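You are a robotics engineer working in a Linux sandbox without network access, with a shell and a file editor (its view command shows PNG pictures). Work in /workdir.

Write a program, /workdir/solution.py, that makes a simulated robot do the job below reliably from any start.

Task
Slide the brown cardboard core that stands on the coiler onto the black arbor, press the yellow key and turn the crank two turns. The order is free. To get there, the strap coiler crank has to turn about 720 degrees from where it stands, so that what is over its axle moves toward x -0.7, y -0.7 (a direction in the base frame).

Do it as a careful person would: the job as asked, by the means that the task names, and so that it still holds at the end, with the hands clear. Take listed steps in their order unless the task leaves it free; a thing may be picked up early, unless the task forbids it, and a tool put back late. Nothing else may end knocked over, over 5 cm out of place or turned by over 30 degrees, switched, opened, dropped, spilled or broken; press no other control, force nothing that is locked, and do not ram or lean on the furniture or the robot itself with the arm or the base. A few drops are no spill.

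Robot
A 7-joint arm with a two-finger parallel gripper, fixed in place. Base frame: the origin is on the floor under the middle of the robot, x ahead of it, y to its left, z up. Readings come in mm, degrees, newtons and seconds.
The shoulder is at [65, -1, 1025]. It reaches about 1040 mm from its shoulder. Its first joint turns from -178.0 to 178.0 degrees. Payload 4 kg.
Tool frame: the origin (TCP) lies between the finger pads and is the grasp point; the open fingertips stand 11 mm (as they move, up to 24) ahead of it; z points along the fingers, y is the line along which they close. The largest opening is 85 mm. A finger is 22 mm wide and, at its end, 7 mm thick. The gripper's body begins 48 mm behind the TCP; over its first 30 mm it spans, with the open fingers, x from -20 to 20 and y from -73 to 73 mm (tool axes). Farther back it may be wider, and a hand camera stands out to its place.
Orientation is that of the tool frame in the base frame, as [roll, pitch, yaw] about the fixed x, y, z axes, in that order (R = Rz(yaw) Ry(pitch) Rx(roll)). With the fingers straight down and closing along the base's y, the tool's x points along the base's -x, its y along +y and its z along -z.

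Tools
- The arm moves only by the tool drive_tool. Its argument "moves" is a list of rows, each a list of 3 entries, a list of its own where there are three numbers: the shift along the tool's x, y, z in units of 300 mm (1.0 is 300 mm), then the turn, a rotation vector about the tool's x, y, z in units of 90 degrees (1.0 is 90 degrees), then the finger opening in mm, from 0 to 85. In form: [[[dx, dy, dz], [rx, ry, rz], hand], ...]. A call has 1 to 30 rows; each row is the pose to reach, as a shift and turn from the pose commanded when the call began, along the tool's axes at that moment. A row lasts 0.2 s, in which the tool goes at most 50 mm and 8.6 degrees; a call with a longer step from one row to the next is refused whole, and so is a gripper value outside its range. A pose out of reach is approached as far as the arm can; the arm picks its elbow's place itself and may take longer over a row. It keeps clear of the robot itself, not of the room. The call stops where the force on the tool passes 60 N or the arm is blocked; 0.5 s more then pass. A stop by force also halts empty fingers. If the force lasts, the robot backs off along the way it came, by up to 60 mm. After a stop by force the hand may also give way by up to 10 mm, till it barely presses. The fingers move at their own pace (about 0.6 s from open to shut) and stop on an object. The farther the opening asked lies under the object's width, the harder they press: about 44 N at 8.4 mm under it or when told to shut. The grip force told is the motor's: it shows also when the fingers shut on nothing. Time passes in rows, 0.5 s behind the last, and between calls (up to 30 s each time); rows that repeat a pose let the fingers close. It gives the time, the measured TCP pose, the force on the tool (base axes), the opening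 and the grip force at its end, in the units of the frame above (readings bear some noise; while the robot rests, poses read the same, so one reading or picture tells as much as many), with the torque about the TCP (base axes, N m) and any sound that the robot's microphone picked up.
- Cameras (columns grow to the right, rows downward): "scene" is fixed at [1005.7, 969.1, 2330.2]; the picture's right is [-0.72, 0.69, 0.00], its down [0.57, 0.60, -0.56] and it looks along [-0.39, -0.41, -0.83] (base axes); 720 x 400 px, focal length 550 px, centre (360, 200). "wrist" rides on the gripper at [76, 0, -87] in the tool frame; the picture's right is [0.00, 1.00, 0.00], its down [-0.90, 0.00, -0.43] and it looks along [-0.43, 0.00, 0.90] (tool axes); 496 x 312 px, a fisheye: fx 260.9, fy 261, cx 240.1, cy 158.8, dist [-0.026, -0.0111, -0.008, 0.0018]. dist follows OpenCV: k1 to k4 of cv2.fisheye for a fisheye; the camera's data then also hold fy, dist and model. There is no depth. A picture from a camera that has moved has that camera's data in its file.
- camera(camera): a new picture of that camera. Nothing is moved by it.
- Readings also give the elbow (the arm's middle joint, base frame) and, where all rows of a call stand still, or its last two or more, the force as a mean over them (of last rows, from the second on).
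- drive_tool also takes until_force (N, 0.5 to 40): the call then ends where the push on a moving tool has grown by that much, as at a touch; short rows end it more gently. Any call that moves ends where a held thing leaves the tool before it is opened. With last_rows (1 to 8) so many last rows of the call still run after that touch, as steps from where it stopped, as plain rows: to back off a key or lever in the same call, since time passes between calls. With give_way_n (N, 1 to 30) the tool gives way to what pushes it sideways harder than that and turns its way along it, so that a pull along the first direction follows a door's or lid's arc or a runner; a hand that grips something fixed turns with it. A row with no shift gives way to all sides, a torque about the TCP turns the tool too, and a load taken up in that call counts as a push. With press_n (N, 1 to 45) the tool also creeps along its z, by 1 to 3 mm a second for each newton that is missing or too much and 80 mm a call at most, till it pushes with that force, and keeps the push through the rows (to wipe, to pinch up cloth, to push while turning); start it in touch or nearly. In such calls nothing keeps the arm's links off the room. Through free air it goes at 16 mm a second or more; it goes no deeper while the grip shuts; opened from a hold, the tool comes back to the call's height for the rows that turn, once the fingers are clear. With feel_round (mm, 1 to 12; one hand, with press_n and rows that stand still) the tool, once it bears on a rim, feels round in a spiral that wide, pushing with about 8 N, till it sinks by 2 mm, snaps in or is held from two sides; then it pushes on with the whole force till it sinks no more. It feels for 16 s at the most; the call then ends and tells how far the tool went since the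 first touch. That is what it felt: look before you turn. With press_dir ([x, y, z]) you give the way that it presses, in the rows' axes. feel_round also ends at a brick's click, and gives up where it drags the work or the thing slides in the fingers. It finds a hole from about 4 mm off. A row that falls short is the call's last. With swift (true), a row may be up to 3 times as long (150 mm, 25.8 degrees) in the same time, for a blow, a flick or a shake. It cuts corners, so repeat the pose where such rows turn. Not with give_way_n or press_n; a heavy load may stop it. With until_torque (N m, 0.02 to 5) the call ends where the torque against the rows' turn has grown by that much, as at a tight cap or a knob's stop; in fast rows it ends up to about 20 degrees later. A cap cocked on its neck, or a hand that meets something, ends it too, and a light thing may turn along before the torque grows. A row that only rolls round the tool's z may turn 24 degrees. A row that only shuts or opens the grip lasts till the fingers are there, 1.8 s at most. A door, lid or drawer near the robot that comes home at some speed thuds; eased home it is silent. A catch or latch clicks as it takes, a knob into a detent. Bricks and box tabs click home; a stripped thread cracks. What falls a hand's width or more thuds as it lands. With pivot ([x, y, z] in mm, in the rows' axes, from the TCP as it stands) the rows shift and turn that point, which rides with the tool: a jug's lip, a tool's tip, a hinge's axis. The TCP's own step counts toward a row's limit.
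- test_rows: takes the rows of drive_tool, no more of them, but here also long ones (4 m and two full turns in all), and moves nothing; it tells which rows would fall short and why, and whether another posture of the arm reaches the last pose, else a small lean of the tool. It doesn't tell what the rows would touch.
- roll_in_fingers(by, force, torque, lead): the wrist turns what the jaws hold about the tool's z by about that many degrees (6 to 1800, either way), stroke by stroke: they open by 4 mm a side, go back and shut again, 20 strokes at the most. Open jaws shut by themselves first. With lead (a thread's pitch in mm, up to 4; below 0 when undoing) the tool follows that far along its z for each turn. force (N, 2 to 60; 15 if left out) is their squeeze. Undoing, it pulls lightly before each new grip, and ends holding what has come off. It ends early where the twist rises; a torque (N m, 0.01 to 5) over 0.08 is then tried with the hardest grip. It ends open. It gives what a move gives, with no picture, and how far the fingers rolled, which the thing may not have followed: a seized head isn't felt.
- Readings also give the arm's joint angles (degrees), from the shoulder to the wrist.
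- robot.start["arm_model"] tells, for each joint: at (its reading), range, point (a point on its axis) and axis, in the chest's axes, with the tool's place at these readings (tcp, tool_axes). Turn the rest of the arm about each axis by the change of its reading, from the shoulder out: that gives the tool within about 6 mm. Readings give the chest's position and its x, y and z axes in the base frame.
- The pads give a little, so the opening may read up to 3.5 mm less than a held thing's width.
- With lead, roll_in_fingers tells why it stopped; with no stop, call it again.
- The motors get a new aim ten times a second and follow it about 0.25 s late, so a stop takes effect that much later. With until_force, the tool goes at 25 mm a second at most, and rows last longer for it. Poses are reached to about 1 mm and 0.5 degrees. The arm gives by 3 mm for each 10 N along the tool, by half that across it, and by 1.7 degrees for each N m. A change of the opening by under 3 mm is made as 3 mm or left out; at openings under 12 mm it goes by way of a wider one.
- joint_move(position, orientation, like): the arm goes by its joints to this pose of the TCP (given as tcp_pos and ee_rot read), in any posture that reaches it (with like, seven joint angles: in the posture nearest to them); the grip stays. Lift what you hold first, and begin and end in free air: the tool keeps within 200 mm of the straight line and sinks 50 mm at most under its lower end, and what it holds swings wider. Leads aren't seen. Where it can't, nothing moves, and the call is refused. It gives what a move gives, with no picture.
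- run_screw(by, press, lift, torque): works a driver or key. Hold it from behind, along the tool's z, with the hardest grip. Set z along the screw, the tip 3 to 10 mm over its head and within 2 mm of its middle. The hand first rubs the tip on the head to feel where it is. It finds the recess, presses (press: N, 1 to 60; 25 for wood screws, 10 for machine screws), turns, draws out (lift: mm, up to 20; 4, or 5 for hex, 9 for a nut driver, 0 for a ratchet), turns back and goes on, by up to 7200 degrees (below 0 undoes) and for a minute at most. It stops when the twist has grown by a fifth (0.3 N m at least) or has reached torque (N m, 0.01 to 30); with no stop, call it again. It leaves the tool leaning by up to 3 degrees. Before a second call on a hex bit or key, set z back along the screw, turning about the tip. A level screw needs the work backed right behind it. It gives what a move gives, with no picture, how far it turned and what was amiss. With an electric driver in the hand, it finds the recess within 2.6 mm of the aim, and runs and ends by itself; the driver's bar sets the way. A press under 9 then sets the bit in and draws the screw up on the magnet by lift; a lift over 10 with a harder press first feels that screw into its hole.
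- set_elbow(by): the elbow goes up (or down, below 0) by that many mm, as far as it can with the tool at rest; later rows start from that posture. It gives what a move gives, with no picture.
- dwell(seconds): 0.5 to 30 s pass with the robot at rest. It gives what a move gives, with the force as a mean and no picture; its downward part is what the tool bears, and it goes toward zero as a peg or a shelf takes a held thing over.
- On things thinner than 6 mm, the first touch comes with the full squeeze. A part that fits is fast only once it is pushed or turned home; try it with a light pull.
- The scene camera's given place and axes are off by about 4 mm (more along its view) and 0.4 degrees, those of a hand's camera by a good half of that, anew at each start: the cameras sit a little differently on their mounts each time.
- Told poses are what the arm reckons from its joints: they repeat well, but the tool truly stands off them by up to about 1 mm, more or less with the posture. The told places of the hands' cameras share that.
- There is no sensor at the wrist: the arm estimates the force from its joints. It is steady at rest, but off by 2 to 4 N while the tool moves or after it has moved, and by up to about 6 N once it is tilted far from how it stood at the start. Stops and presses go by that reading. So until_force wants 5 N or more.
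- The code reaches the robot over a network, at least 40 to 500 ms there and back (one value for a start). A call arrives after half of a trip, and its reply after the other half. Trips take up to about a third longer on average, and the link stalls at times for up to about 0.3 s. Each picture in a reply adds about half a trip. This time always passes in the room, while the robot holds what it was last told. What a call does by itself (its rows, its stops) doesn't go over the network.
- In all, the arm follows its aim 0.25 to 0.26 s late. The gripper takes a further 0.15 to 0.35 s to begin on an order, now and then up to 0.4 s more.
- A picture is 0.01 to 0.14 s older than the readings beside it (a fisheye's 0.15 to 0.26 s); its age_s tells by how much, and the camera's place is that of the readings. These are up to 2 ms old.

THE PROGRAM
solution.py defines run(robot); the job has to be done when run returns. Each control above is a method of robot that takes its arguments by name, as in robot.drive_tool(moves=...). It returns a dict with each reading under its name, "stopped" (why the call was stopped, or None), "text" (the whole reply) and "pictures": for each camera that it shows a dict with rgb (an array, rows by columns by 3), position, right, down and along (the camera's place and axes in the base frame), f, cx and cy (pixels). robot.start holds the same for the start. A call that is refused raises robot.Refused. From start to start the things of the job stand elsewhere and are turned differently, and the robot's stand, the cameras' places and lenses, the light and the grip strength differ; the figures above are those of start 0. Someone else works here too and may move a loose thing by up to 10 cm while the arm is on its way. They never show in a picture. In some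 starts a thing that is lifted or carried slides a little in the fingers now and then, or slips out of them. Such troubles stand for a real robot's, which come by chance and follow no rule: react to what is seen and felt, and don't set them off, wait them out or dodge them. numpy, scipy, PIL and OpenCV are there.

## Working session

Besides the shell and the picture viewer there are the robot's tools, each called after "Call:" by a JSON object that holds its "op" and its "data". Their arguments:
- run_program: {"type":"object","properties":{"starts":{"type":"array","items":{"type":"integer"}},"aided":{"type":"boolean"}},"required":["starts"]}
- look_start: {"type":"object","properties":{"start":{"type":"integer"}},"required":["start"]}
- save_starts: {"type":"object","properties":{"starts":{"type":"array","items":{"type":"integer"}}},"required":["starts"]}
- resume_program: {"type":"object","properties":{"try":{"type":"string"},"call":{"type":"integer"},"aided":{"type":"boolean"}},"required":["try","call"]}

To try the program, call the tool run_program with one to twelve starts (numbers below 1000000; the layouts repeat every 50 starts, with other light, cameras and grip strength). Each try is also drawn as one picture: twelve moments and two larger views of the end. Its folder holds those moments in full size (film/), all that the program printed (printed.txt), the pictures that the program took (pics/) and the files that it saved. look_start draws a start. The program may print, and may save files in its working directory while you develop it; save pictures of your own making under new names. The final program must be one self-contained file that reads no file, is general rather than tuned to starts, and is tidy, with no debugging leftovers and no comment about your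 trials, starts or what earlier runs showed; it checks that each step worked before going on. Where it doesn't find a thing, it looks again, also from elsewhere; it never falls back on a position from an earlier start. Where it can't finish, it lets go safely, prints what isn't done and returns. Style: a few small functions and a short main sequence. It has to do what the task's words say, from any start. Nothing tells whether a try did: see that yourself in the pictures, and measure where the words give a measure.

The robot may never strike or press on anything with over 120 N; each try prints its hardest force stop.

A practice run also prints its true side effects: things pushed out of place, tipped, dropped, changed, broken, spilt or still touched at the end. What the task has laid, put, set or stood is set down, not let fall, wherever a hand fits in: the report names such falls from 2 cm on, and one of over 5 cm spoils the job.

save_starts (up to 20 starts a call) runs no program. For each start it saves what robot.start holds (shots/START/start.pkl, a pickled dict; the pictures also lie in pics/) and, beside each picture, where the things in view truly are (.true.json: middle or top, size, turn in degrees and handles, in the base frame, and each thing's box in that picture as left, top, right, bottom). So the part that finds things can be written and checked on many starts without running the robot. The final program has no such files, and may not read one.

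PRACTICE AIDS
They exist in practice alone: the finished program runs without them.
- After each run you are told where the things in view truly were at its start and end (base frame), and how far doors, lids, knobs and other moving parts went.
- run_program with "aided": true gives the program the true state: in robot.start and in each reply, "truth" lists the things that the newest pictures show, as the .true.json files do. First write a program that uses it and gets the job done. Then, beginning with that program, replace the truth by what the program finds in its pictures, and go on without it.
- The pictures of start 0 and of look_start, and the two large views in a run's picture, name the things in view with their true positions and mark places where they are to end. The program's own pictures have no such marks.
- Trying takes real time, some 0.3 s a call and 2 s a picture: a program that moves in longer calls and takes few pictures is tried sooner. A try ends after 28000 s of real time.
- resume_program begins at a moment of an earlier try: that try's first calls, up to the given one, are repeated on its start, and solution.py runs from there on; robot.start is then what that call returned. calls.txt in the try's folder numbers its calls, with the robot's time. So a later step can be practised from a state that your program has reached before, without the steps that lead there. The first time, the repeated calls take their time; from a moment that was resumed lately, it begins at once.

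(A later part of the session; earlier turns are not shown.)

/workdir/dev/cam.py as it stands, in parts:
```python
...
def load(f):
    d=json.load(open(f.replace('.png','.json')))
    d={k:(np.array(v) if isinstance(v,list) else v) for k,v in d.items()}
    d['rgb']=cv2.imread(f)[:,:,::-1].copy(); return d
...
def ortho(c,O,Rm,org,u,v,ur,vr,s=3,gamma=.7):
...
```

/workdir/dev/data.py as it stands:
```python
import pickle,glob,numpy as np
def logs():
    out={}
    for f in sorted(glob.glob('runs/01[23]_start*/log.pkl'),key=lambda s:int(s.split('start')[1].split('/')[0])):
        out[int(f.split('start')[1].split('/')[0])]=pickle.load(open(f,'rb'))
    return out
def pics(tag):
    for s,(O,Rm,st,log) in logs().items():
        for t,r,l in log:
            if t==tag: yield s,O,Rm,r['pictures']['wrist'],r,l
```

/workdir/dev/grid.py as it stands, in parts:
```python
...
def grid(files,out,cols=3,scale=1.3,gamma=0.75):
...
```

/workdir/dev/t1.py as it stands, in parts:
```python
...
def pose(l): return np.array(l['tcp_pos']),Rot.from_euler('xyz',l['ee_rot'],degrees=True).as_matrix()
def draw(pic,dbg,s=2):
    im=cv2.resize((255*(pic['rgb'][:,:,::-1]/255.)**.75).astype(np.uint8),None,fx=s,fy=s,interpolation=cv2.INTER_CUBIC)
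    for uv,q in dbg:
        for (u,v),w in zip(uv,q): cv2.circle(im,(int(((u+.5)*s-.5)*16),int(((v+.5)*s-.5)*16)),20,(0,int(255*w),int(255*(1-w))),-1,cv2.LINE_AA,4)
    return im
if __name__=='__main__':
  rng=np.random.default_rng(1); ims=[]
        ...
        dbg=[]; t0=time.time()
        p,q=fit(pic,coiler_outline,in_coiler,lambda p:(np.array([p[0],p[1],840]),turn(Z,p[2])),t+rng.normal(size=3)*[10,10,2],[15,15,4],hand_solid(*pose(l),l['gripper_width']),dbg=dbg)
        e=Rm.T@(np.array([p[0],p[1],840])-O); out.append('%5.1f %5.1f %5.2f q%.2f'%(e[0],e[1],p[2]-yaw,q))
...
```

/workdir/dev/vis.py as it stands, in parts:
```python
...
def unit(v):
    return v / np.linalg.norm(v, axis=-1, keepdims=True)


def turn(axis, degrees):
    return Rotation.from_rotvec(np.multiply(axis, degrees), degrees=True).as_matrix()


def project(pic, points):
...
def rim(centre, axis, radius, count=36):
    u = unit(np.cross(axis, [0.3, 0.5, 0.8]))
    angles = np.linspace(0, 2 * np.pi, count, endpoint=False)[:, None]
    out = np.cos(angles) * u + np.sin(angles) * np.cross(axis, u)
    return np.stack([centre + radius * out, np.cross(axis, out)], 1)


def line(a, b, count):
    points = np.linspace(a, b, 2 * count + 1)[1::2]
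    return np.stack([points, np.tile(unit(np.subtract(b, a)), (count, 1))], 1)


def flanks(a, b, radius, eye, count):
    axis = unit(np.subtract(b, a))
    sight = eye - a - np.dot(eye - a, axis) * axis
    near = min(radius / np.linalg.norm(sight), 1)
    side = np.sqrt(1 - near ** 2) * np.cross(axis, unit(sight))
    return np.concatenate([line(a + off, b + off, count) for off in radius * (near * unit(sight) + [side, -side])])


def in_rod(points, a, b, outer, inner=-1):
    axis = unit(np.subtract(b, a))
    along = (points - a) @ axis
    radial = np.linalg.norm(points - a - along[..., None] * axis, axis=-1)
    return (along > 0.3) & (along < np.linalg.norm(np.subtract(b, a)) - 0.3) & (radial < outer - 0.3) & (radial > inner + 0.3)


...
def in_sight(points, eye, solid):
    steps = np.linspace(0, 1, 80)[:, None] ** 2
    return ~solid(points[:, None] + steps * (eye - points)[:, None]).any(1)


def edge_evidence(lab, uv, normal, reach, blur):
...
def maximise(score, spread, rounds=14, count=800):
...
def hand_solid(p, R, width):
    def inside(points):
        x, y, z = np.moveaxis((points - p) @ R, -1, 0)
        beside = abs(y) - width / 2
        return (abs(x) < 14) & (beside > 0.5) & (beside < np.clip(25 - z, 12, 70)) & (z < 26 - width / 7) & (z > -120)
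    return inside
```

View /workdir/pics/g.png

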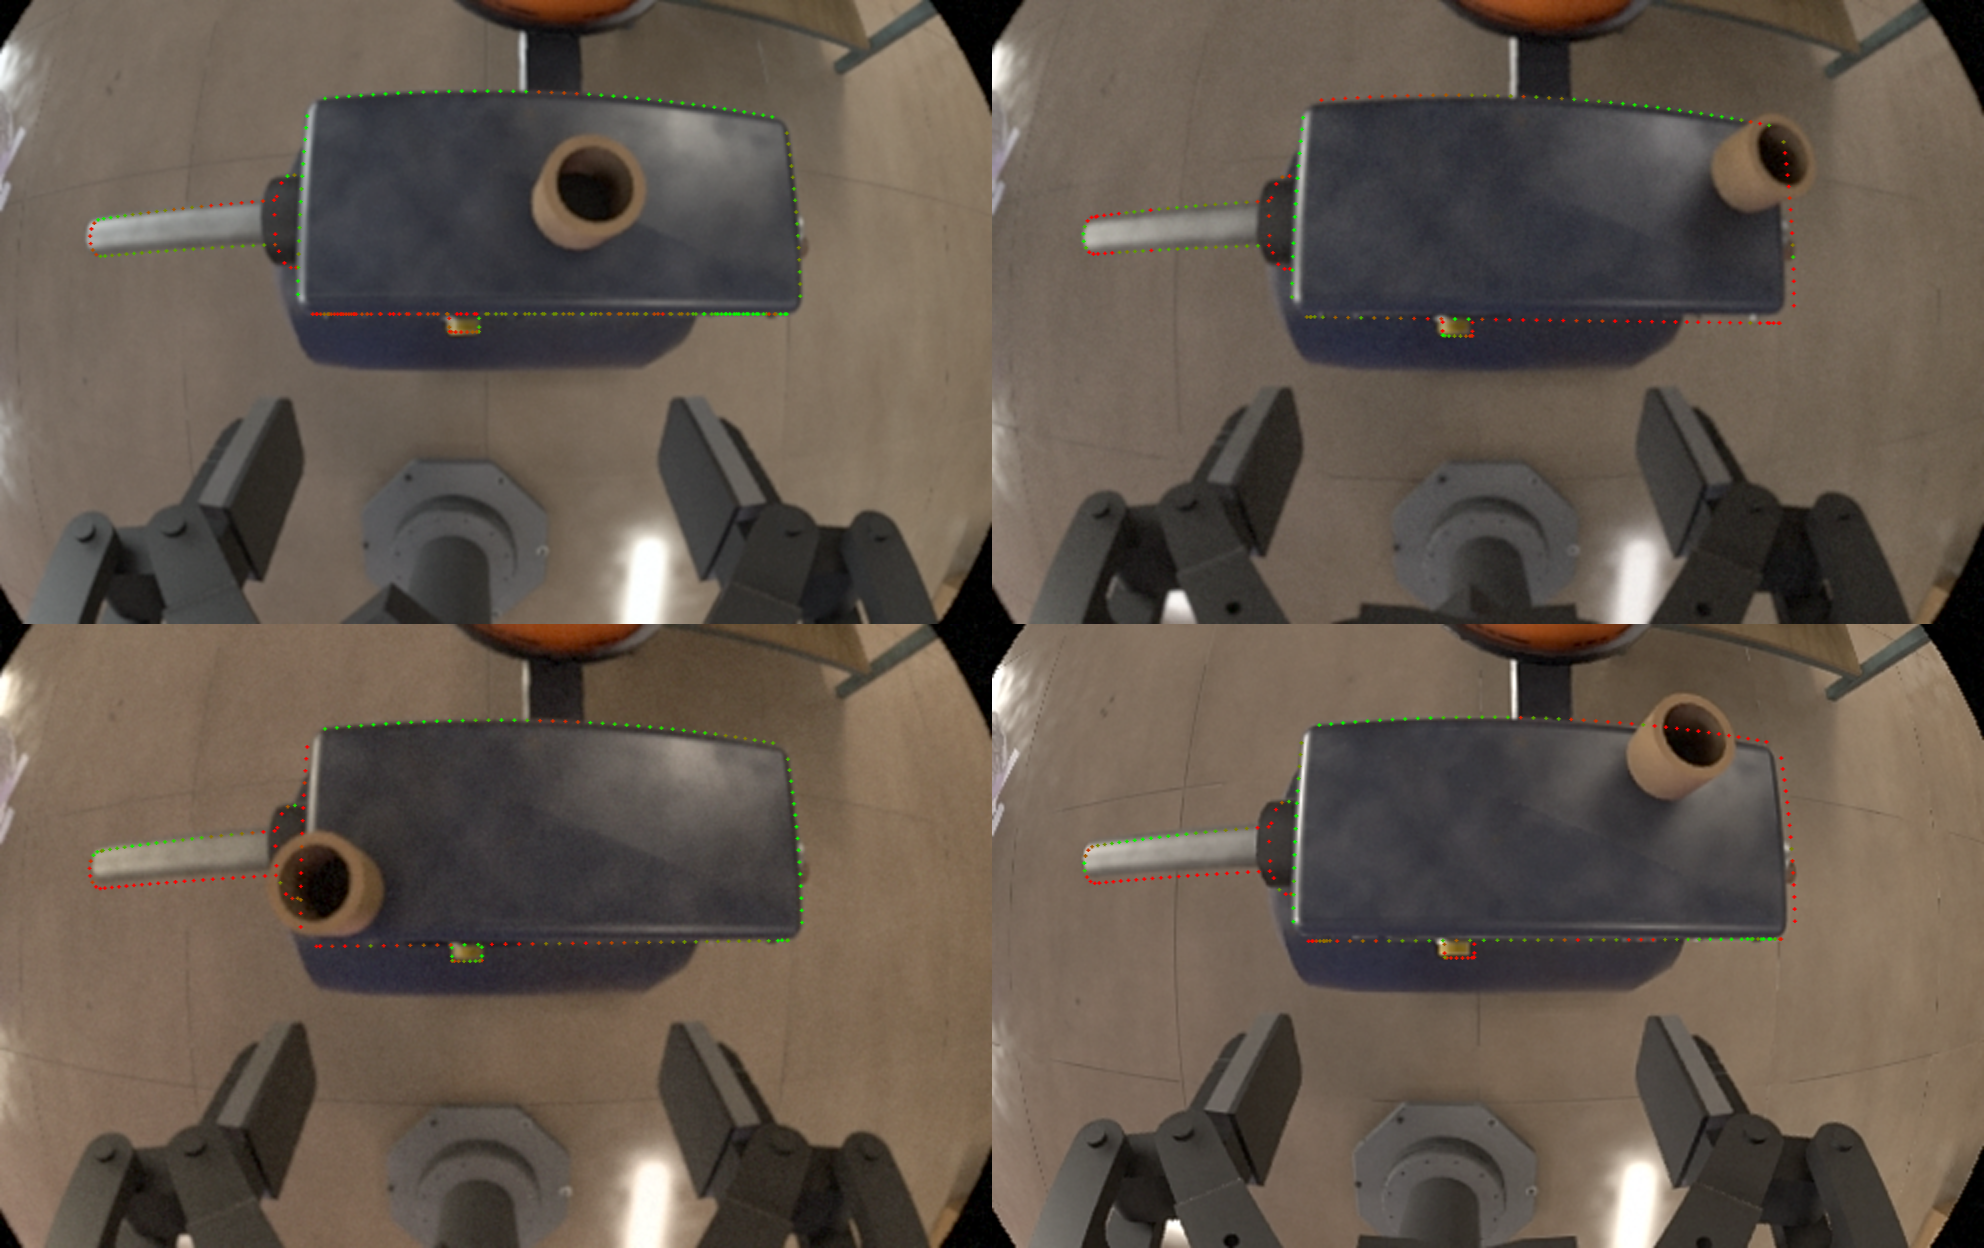

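```bash
cd /workdir; python3 - <<'E'
import sys; sys.path.insert(0,'dev')
from t1 import *
from cam import ortho
L=logs()
O,Rm,st,log=L[0]
for t in log[0][1]['truth']: print(t)
print({k:v for k,v in log[0][1]['pictures']['wrist'].items() if k!='rgb'})
for s,(O,Rm,st,log) in L.items():
    pic=log[0][1]['pictures']['wrist']; p,R=pose(log[0][2])
    print(s,np.round(R.T@(pic['position']-p),1),np.round(R.T@pic['along'],3),pic['f'],pic['cx'],pic['cy'],pic['dist'])
def avg(tag,org,u,v,ur,vr,s):
    return np.mean([ortho({k:(np.array(v) if isinstance(v,list) else v) for k,v in p.items()},O,Rm,org,u,v,ur,vr,s) for _,O,Rm,p,r,l in pics(tag)],0).astype(np.uint8)
a=avg('prekey',[-70,0,0],[0,1,0],[0,0,1],(150,350),(-80,80),4)
b=avg('over',[0,0,0],[0,1,0],[1,0,0],(300,600),(-60,60),3)
c=avg('crank',[0,0,-95],[0,1,0],[.7,0,.7],(-150,20),(-50,110),4)
ims=[]
for s in range(50):
    st=pickle.load(open(f'shots/{s}/start.pkl','rb'))
    import json,glob
    T={x['name']:x for f in glob.glob(f'shots/{s}/pics/*.true.json') for x in (lambda j:j if isinstance(j,list) else j['things'])(json.load(open(f)))}
    e=T['coiler arbor end']; Rm=turn(Z,e['yaw']+180); O=np.array(e['top'])-Rm@[0,472,17]
    o=Rm.T@O; O=Rm@[round((o[0]-640)/50)*50+640,round((o[1]+282)/50)*50-282,840]
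    ims.append((s,O,Rm))
pickle.dump(ims,open('dev/poses.pkl','wb'))
d=np.median([ortho({k:(np.array(v) if isinstance(v,list) else v) for k,v in pickle.load(open(f'shots/{s}/start.pkl','rb'))['pictures']['wrist'].items()},O,Rm,[-70,0,0],[0,1,0],[0,0,1],(-20,350),(-90,90),2.4) for s,O,Rm in ims],0).astype(np.uint8)
grid([a,b,c,d],'pics/g.png',2,1,1)
E
```

```text
{'name': 'card core', 'centre': [532.0, 365.0, 935.0], 'size': [52.0, 52.0, 50.0], 'yaw': 12.0, 'tilt': 0, 'foot_top_z': [910.0, 960.0]}
{'name': 'coiler arbor end', 'top': [318.0, 587.0, 857.0], 'size': [34.0, 94.0], 'yaw': -135.0}
{'name': 'strap coiler zero key', 'centre': [434.0, 363.0, 825.0], 'handles': [[429.0, 358.0, 825.0]], 'moves': 'slides', 'axis': [0.71, 0.71, 0.0], 'now': -0.0, 'shut_open': [0.0, 5.0]}
{'name': 'strap coiler crank', 'centre': [681.0, 224.0, 792.0], 'handles': [[709.0, 196.0, 745.0]], 'moves': 'turns', 'axis': [0.71, -0.71, 0.0], 'pivot': [652.0, 253.0, 840.0], 'now': 0.0, 'shut_open': [0.0, 360.0]}
{'name': 'strap coiler arbor', 'centre': [362.0, 543.0, 840.0], 'moves': 'turns', 'axis': [0.71, -0.71, 0.0], 'pivot': [325.0, 580.0, 840.0], 'now': 0.0, 'shut_open': [0.0, 360.0]}
{'name': 'tape roll', 'centre': [714.0, 544.0, 877.0], 'size': [192.0, 192.0, 50.0], 'yaw': 45.0, 'tilt': 0, 'foot_top_z': [852.0, 902.0]}
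{'name': 'strap coiler roll turntable', 'centre': [714.0, 544.0, 852.0], 'moves': 'turns', 'axis': [0.0, 0.0, 1.0], 'pivot': [714.0, 544.0, 846.0], 'now': -0.0, 'shut_open': [0.0, 360.0]}
{'position': array([ 447.5,  360.3, 1209.5]), 'right': array([ 7.076e-01, -7.067e-01, -1.000e-04]), 'down': array([-0.7066, -0.7075,  0.0079]), 'along': array([-0.0056, -0.0056, -1.    ]), 'f': 260.9, 'cx': 240.1, 'cy': 158.8, 'fy': 261.0, 'dist': array([-0.026 , -0.0111, -0.008 ,  0.0018]), 'model': 'fisheye', 'age_s': 0.219}
0 [ 74.3  -0.1 -86.1] [-0.43  -0.     0.903] 260.9 240.1 158.8 [-0.026  -0.0111 -0.008   0.0018]
4 [ 74.9  -0.3 -86.2] [-0.43   0.001  0.903] 260.9 240.1 158.8 [-0.026  -0.0111 -0.008   0.0018]
9 [ 74.8  -0.1 -86.1] [-0.431  0.001  0.902] 260.9 240.1 158.8 [-0.026  -0.0111 -0.008   0.0018]
11 [ 74.5  -0.1 -86. ] [-0.43  -0.     0.903] 260.9 240.1 158.8 [-0.026  -0.0111 -0.008   0.0018]
12 [ 74.5   0.2 -86.3] [-0.43   0.     0.903] 260.9 240.1 158.8 [-0.026  -0.0111 -0.008   0.0018]
14 [ 74.8  -0.5 -86.3] [-0.428 -0.001  0.903] 260.9 240.1 158.8 [-0.026  -0.0111 -0.008   0.0018]
18 [ 74.8  -0.4 -86.1] [-0.43  -0.     0.903] 260.9 240.1 158.8 [-0.026  -0.0111 -0.008   0.0018]
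21 [ 75.3   0.5 -85.9] [-0.43  -0.001  0.903] 260.9 240.1 158.8 [-0.026  -0.0111 -0.008   0.0018]
25 [ 75.7  -0.3 -85.7] [-0.429  0.001  0.903] 260.9 240.1 158.8 [-0.026  -0.0111 -0.008   0.0018]
36 [ 75.5  -0.1 -86. ] [-0.431  0.001  0.902] 260.9 240.1 158.8 [-0.026  -0.0111 -0.008   0.0018]
47 [ 74.7  -0.  -86.2] [-0.43   0.001  0.903] 260.9 240.1 158.8 [-0.026  -0.0111 -0.008   0.0018]
55 [ 74.8   0.  -86.3] [-0.431  0.003  0.903] 260.9 240.1 158.8 [-0.026  -0.0111 -0.008   0.0018]
```

View /workdir/pics/g.png

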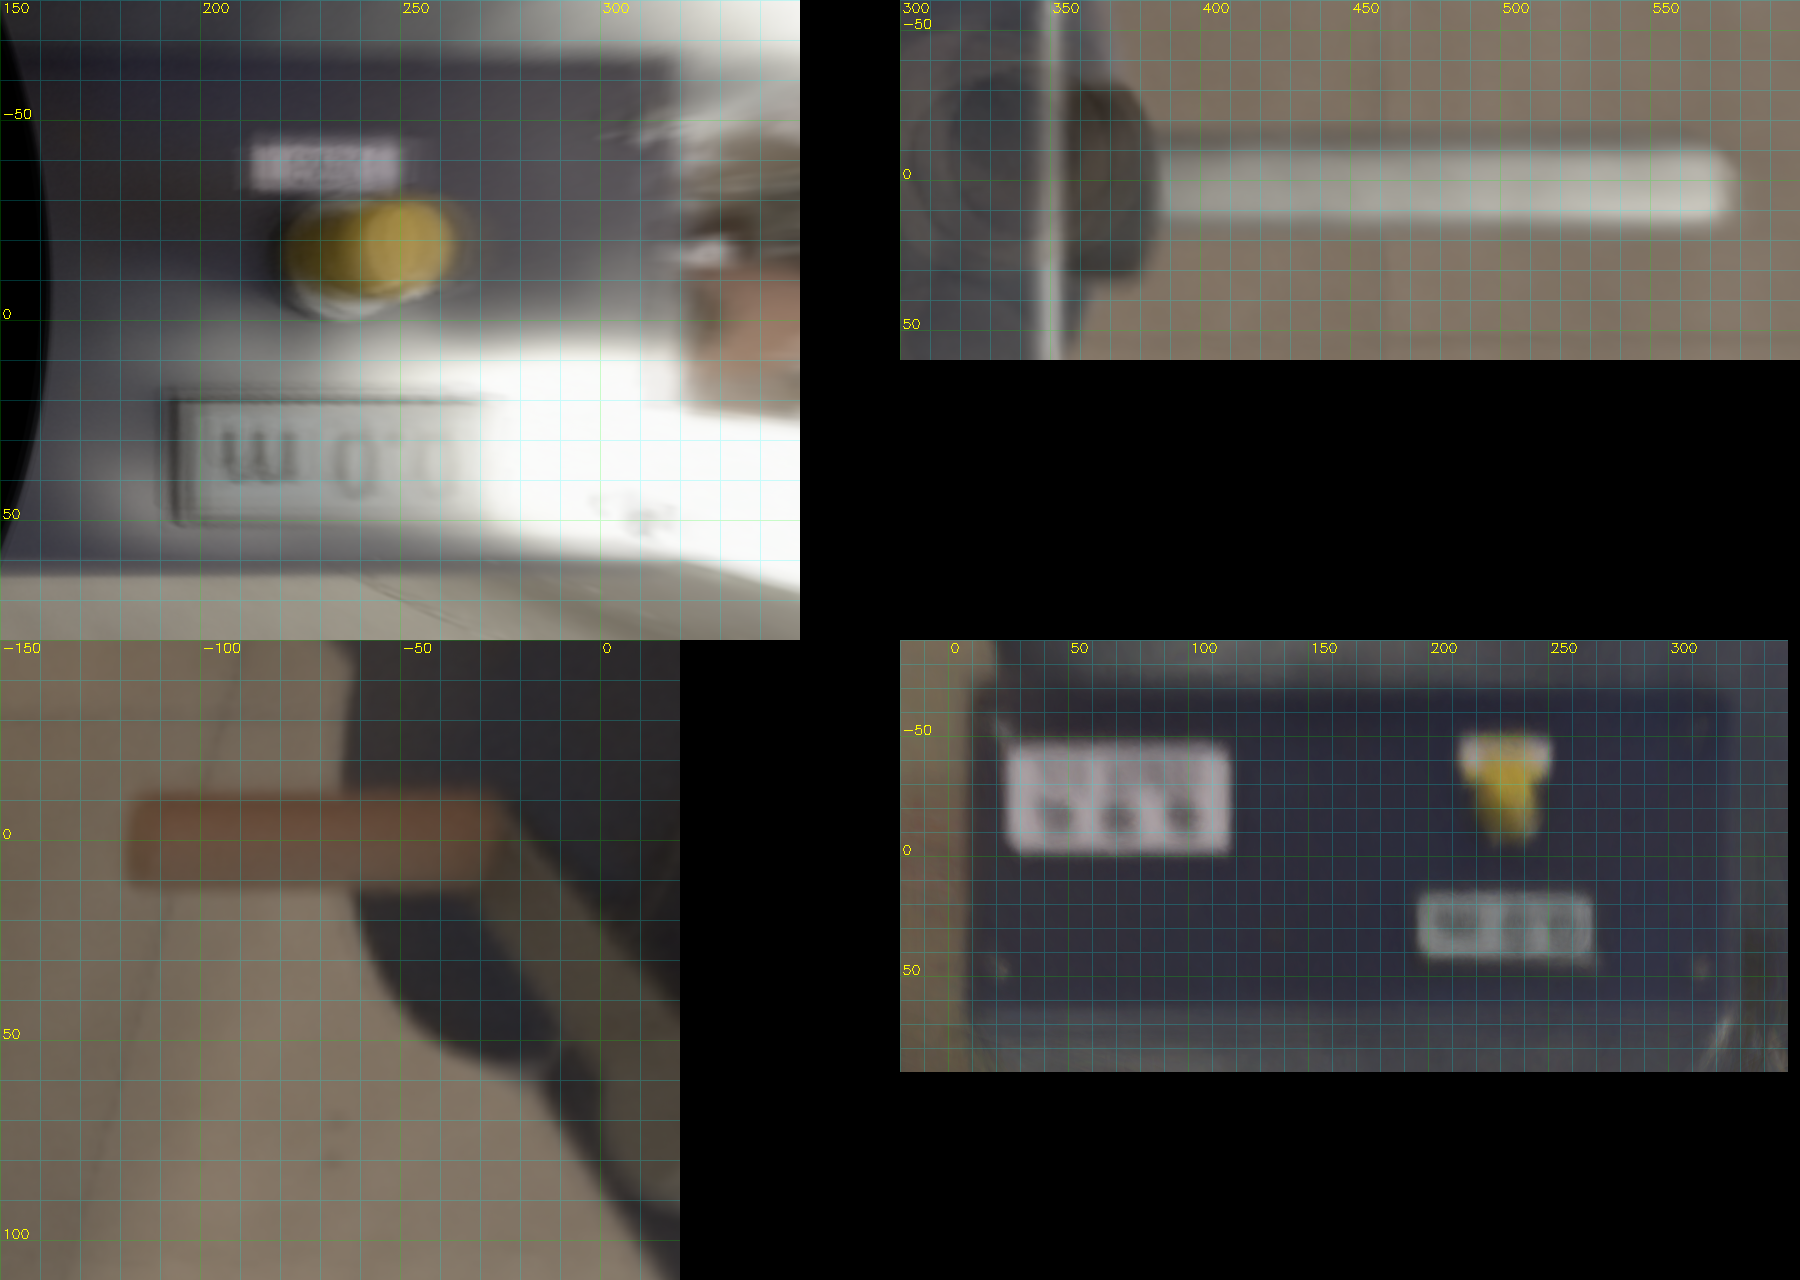

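```bash
cd /workdir; cat > dev/calib.py <<'E'
import sys; sys.path.insert(0,'dev')
from t1 import *
import vis
from scipy.optimize import least_squares
D0=dict(nh=70,a0=4,a1=332,zt=70,zb=-70,rr=8,ca=372,cr=35,ar=17,tip=562,kr=11,kn=-83,ka=232,kz=-15,l0=24,l1=117,lz0=-46,lz1=-1,d0=197,d1=267,dz0=21,dz1=48,z0=213,z1=250,zz0=-45,zz1=-33,hr=12,h0=-30,h1=-120)
names=list(D0)
def rect(n,a0,a1,z0,z1):
    c=np.array([[n,a0,z0],[n,a1,z0],[n,a1,z1],[n,a0,z1]],float); return np.concatenate([line(c[i-1],c[i],8 if i%2 else 4) for i in range(4)])
def model(d,eye):
    d=type('D',(),dict(zip(names,d)))
    key=np.array([d.kn,d.ka,d.kz])
    rods=[(d.a1*Y,d.ca*Y,d.cr,4),(d.ca*Y,d.tip*Y,d.ar,20),(key+13*X,key,d.kr,2),(d.h0*Y-95*Z,d.h1*Y-95*Z,d.hr,10)]
    E=[]
    for a,b,r,n in rods: E+=[flanks(a,b,r,eye,n),rim(b,unit(b-a),r,16)]
    mid=np.array([0,(d.a0+d.a1)/2,(d.zt+d.zb)/2]); inner=np.array([d.nh,(d.a1-d.a0)/2,(d.zt-d.zb)/2])-d.rr
    for k in range(3):
        for sg in [(1,1,1),(1,1,-1),(1,-1,1),(1,-1,-1)]:
            c=mid+np.roll(sg,k)*inner; E.append(flanks(c,c-2*inner*np.eye(3)[k],d.rr,eye,[14,32,14][k]))
    E+=[rect(-70.3,d.l0,d.l1,d.lz0,d.lz1),rect(-72,d.d0,d.d1,d.dz0,d.dz1),rect(-70.3,d.z0,d.z1,d.zz0,d.zz1)]
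    def solid(P): return (np.linalg.norm(np.maximum(abs(P-mid)-inner,0),axis=-1)<d.rr-.3)|np.any([in_rod(P,a,b,r) for a,b,r,n in rods],0)|in_rod(P,np.array([0,0,-200.]),np.array([0,400,-200.]),140)
    return np.concatenate(E),solid
def remount(pic,m):
    A=np.column_stack([pic['right'],pic['down'],pic['along']]); B=A@turn(m[3:6],1)
    q=dict(pic,position=pic['position']+A@m[:3],right=B[:,0],down=B[:,1],along=B[:,2])
    if len(m)>6: q['f']=pic['f']*(1+m[6]/100); q['fy']=pic['fy']*(1+m[6]/100); q['cx']=pic['cx']+m[7]; q['cy']=pic['cy']+m[8]
    return q
TAGS=['over','pre','ins0','back','prekey','crank']
def views(s):
    O,Rm,st,log=L[s]; V=[('start',st['pictures']['wrist'],st)]+[(t,r['pictures']['wrist'],l) for t,r,l in log if t in TAGS]
    return [(t,p,hand_solid(*pose(l),l['gripper_width']),cv2.cvtColor(p['rgb'].astype(np.float32)/255,cv2.COLOR_RGB2Lab)*np.float32([1,1.5,1.5])) for t,p,l in V]
def lin(s,V,d,m,blur,reach,wrt_d=False):
    O,Rm=L[s][:2]; out=[]
    for t,pic,hand,lab in V:
        c=remount(pic,m); eye=(c['position']-O)@Rm; E,solid=model(d,eye)
        px=lambda c,E,st=0:project(c,O+(E[:,0]+st*E[:,1])@Rm.T)
        uv=px(c,E); ok=((uv>4)&(uv<[491,307])).all(1)&(np.hypot(*(uv-[240,159]).T)<245)
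        ok[ok]=in_sight(E[ok,0],eye,solid); ok[ok]=in_sight(O+E[ok,0]@Rm.T,c['position'],hand)
        E=E[ok]; uv=uv[ok]; nr=unit(px(c,E,.1)-uv)[:,::-1]*[1,-1]
        J=np.array([((px(remount(pic,m+.01*e),E)-uv)*nr).sum(1)*100 for e in np.eye(len(m))])
        Jd=np.array([((px(c,model(d+.01*e,eye)[0][ok])-uv)*nr).sum(1)*100 for e in np.eye(len(d))]) if wrt_d else None
        out.append((uv,J,Jd,edge_evidence(lab,uv,nr,reach,blur)))
    return out
if __name__=='__main__':
  L=logs(); L.pop(47); d=np.array(list(D0.values()),float)
  sp=np.array([2.5,2.5,4,.3,.3,.3,.7,1,1]); M={s:np.zeros(9) for s in L}; VV={s:views(s) for s in L}
  for it in range(3):
    for s in L:
        for k,blur in enumerate([4,2,1] if it==0 else [1.5,1]):
            o=lin(s,[v for v in VV[s] if v[0]!='ins0' or k or it],d,M[s],blur,25); J=np.hstack([x[1] for x in o]); ev=np.vstack([x[3] for x in o])
            sup=lambda S:ev[np.arange(len(ev)),np.clip(np.rint(4*(S@J+25)).astype(int),0,200)]
            st=maximise(lambda S:sup(S).sum(-1)-.5*(((M[s]+S)/sp)**2).sum(-1),sp/2**(k+(it>0)),20); M[s]=M[s]+st
        if it==2: print(s,np.round(M[s],2),round(sup(st).mean(),2))
    for rep in range(2):
      A=[];B=[];Wt=[]
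      for i,s in enumerate(L):
        for uv,J,Jd,ev in lin(s,VV[s],d,M[s],.5,8,True):
            off=np.arange(-32,33)/4; sc=ev*np.exp(-.5*(off/2.5)**2); j=sc.argmax(1); r=off[j]; w=ev[np.arange(len(j)),j]/(1+(r/1.5)**2)
            a=np.zeros((len(r),len(d)+9*len(L))); a[:,:len(d)]=Jd.T; a[:,len(d)+9*i:len(d)+9*i+9]=J.T; A.append(a);B.append(r);Wt.append(w)
      A=np.vstack(A);B=np.concatenate(B);Wt=np.concatenate(Wt)/4
      pr=np.r_[np.full(len(d),1/9.),np.tile(1/sp**2,len(L))]; pr[[names.index(k) for k in('zt','kn','ka','kz')]]=100
      x0=np.r_[d-list(D0.values()),np.concatenate([M[s] for s in L])]
      x=np.linalg.solve(A.T@(A*Wt[:,None])+np.diag(pr),A.T@(B*Wt)-pr*x0)
      d=d+x[:len(d)]
      for i,s in enumerate(L): M[s]=M[s]+x[len(d)+9*i:len(d)+9*i+9]
    print({k:round(float(v),1) for k,v in zip(names,d)})
  pickle.dump((d,M),open('dev/calib.pkl','wb'))
  print('sd',np.round(np.std(list(M.values()),0),2),'mean',np.round(np.mean(list(M.values()),0),2))
  s=12; grid([draw(v[1],[(x[0],x[3][:,32])],1.3) for v,x in zip(VV[s],lin(s,VV[s],d,M[s],1,8))][:9],'pics/g.png',3,1,1)
E
time python3 dev/calib.py
```

```text
{'nh': 69.9, 'a0': 2.7, 'a1': 332.1, 'zt': 70.0, 'zb': -73.7, 'rr': 11.9, 'ca': 371.3, 'cr': 33.0, 'ar': 16.9, 'tip': 561.4, 'kr': 10.7, 'kn': -82.9, 'ka': 232.0, 'kz': -15.0, 'l0': 25.7, 'l1': 118.2, 'lz0': -43.6, 'lz1': 0.3, 'd0': 197.4, 'd1': 268.5, 'dz0': 20.2, 'dz1': 47.7, 'z0': 214.0, 'z1': 250.7, 'zz0': -44.3, 'zz1': -32.7, 'hr': 11.5, 'h0': -30.0, 'h1': -117.5}
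{'nh': 69.8, 'a0': 2.3, 'a1': 332.1, 'zt': 69.9, 'zb': -74.2, 'rr': 12.7, 'ca': 370.8, 'cr': 32.8, 'ar': 16.9, 'tip': 561.0, 'kr': 10.6, 'kn': -82.9, 'ka': 232.0, 'kz': -15.0, 'l0': 25.6, 'l1': 118.2, 'lz0': -43.5, 'lz1': 0.3, 'd0': 197.6, 'd1': 268.7, 'dz0': 20.1, 'dz1': 47.4, 'z0': 214.1, 'z1': 250.7, 'zz0': -44.3, 'zz1': -32.7, 'hr': 11.6, 'h0': -30.0, 'h1': -115.4}
0 [-1.53  0.54  7.5  -0.11  0.3   0.13 -0.26 -0.35  0.24] 0.66
4 [-1.35  2.15 -3.19  0.18  0.36  0.18 -0.07 -0.29  0.33] 0.6
9 [-3.56  0.27  4.4  -0.04  0.01  0.06 -1.11 -0.49  0.92] 0.54
11 [ 0.83  2.15 -0.29  0.04  0.13  0.02 -0.33 -0.43  0.39] 0.69
12 [ 0.03  0.45 -0.4   0.08  0.4   0.13 -0.59 -0.38  0.47] 0.66
14 [-0.74  0.22  1.09 -0.08  0.15  0.36  0.01  0.12 -0.38] 0.67
18 [ 0.19  1.02  0.83 -0.11  0.08  0.27 -0.36  0.11  0.32] 0.66
21 [-1.43  4.64 -1.23 -0.11  0.11 -0.04 -0.37 -0.05  0.06] 0.68
25 [-0.45 -2.91 -3.74  0.01  0.19  0.09 -0.21 -0.2   0.36] 0.65
36 [-2.88  1.74 -1.65  0.02  0.05 -0.08 -0.22  0.27 -0.16] 0.66
55 [-1.23 -1.51 -0.97  0.    0.18  0.15 -0.19  0.43  0.25] 0.69
{'nh': 69.8, 'a0': 2.2, 'a1': 332.1, 'zt': 69.9, 'zb': -74.2, 'rr': 12.8, 'ca': 370.7, 'cr': 32.8, 'ar': 16.9, 'tip': 560.8, 'kr': 10.4, 'kn': -83.0, 'ka': 232.0, 'kz': -15.0, 'l0': 25.5, 'l1': 118.2, 'lz0': -43.5, 'lz1': 0.3, 'd0': 197.4, 'd1': 268.5, 'dz0': 20.1, 'dz1': 47.3, 'z0': 213.9, 'z1': 250.6, 'zz0': -44.3, 'zz1': -32.7, 'hr': 11.7, 'h0': -30.0, 'h1': -114.6}
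sd [1.19 1.88 3.02 0.09 0.11 0.11 0.25 0.24 0.3 ] mean [-1.09  0.56  0.05 -0.03  0.15  0.12 -0.25 -0.21  0.16]
real	1m7.296s
user	1m20.048s
sys	0m0.588s
```

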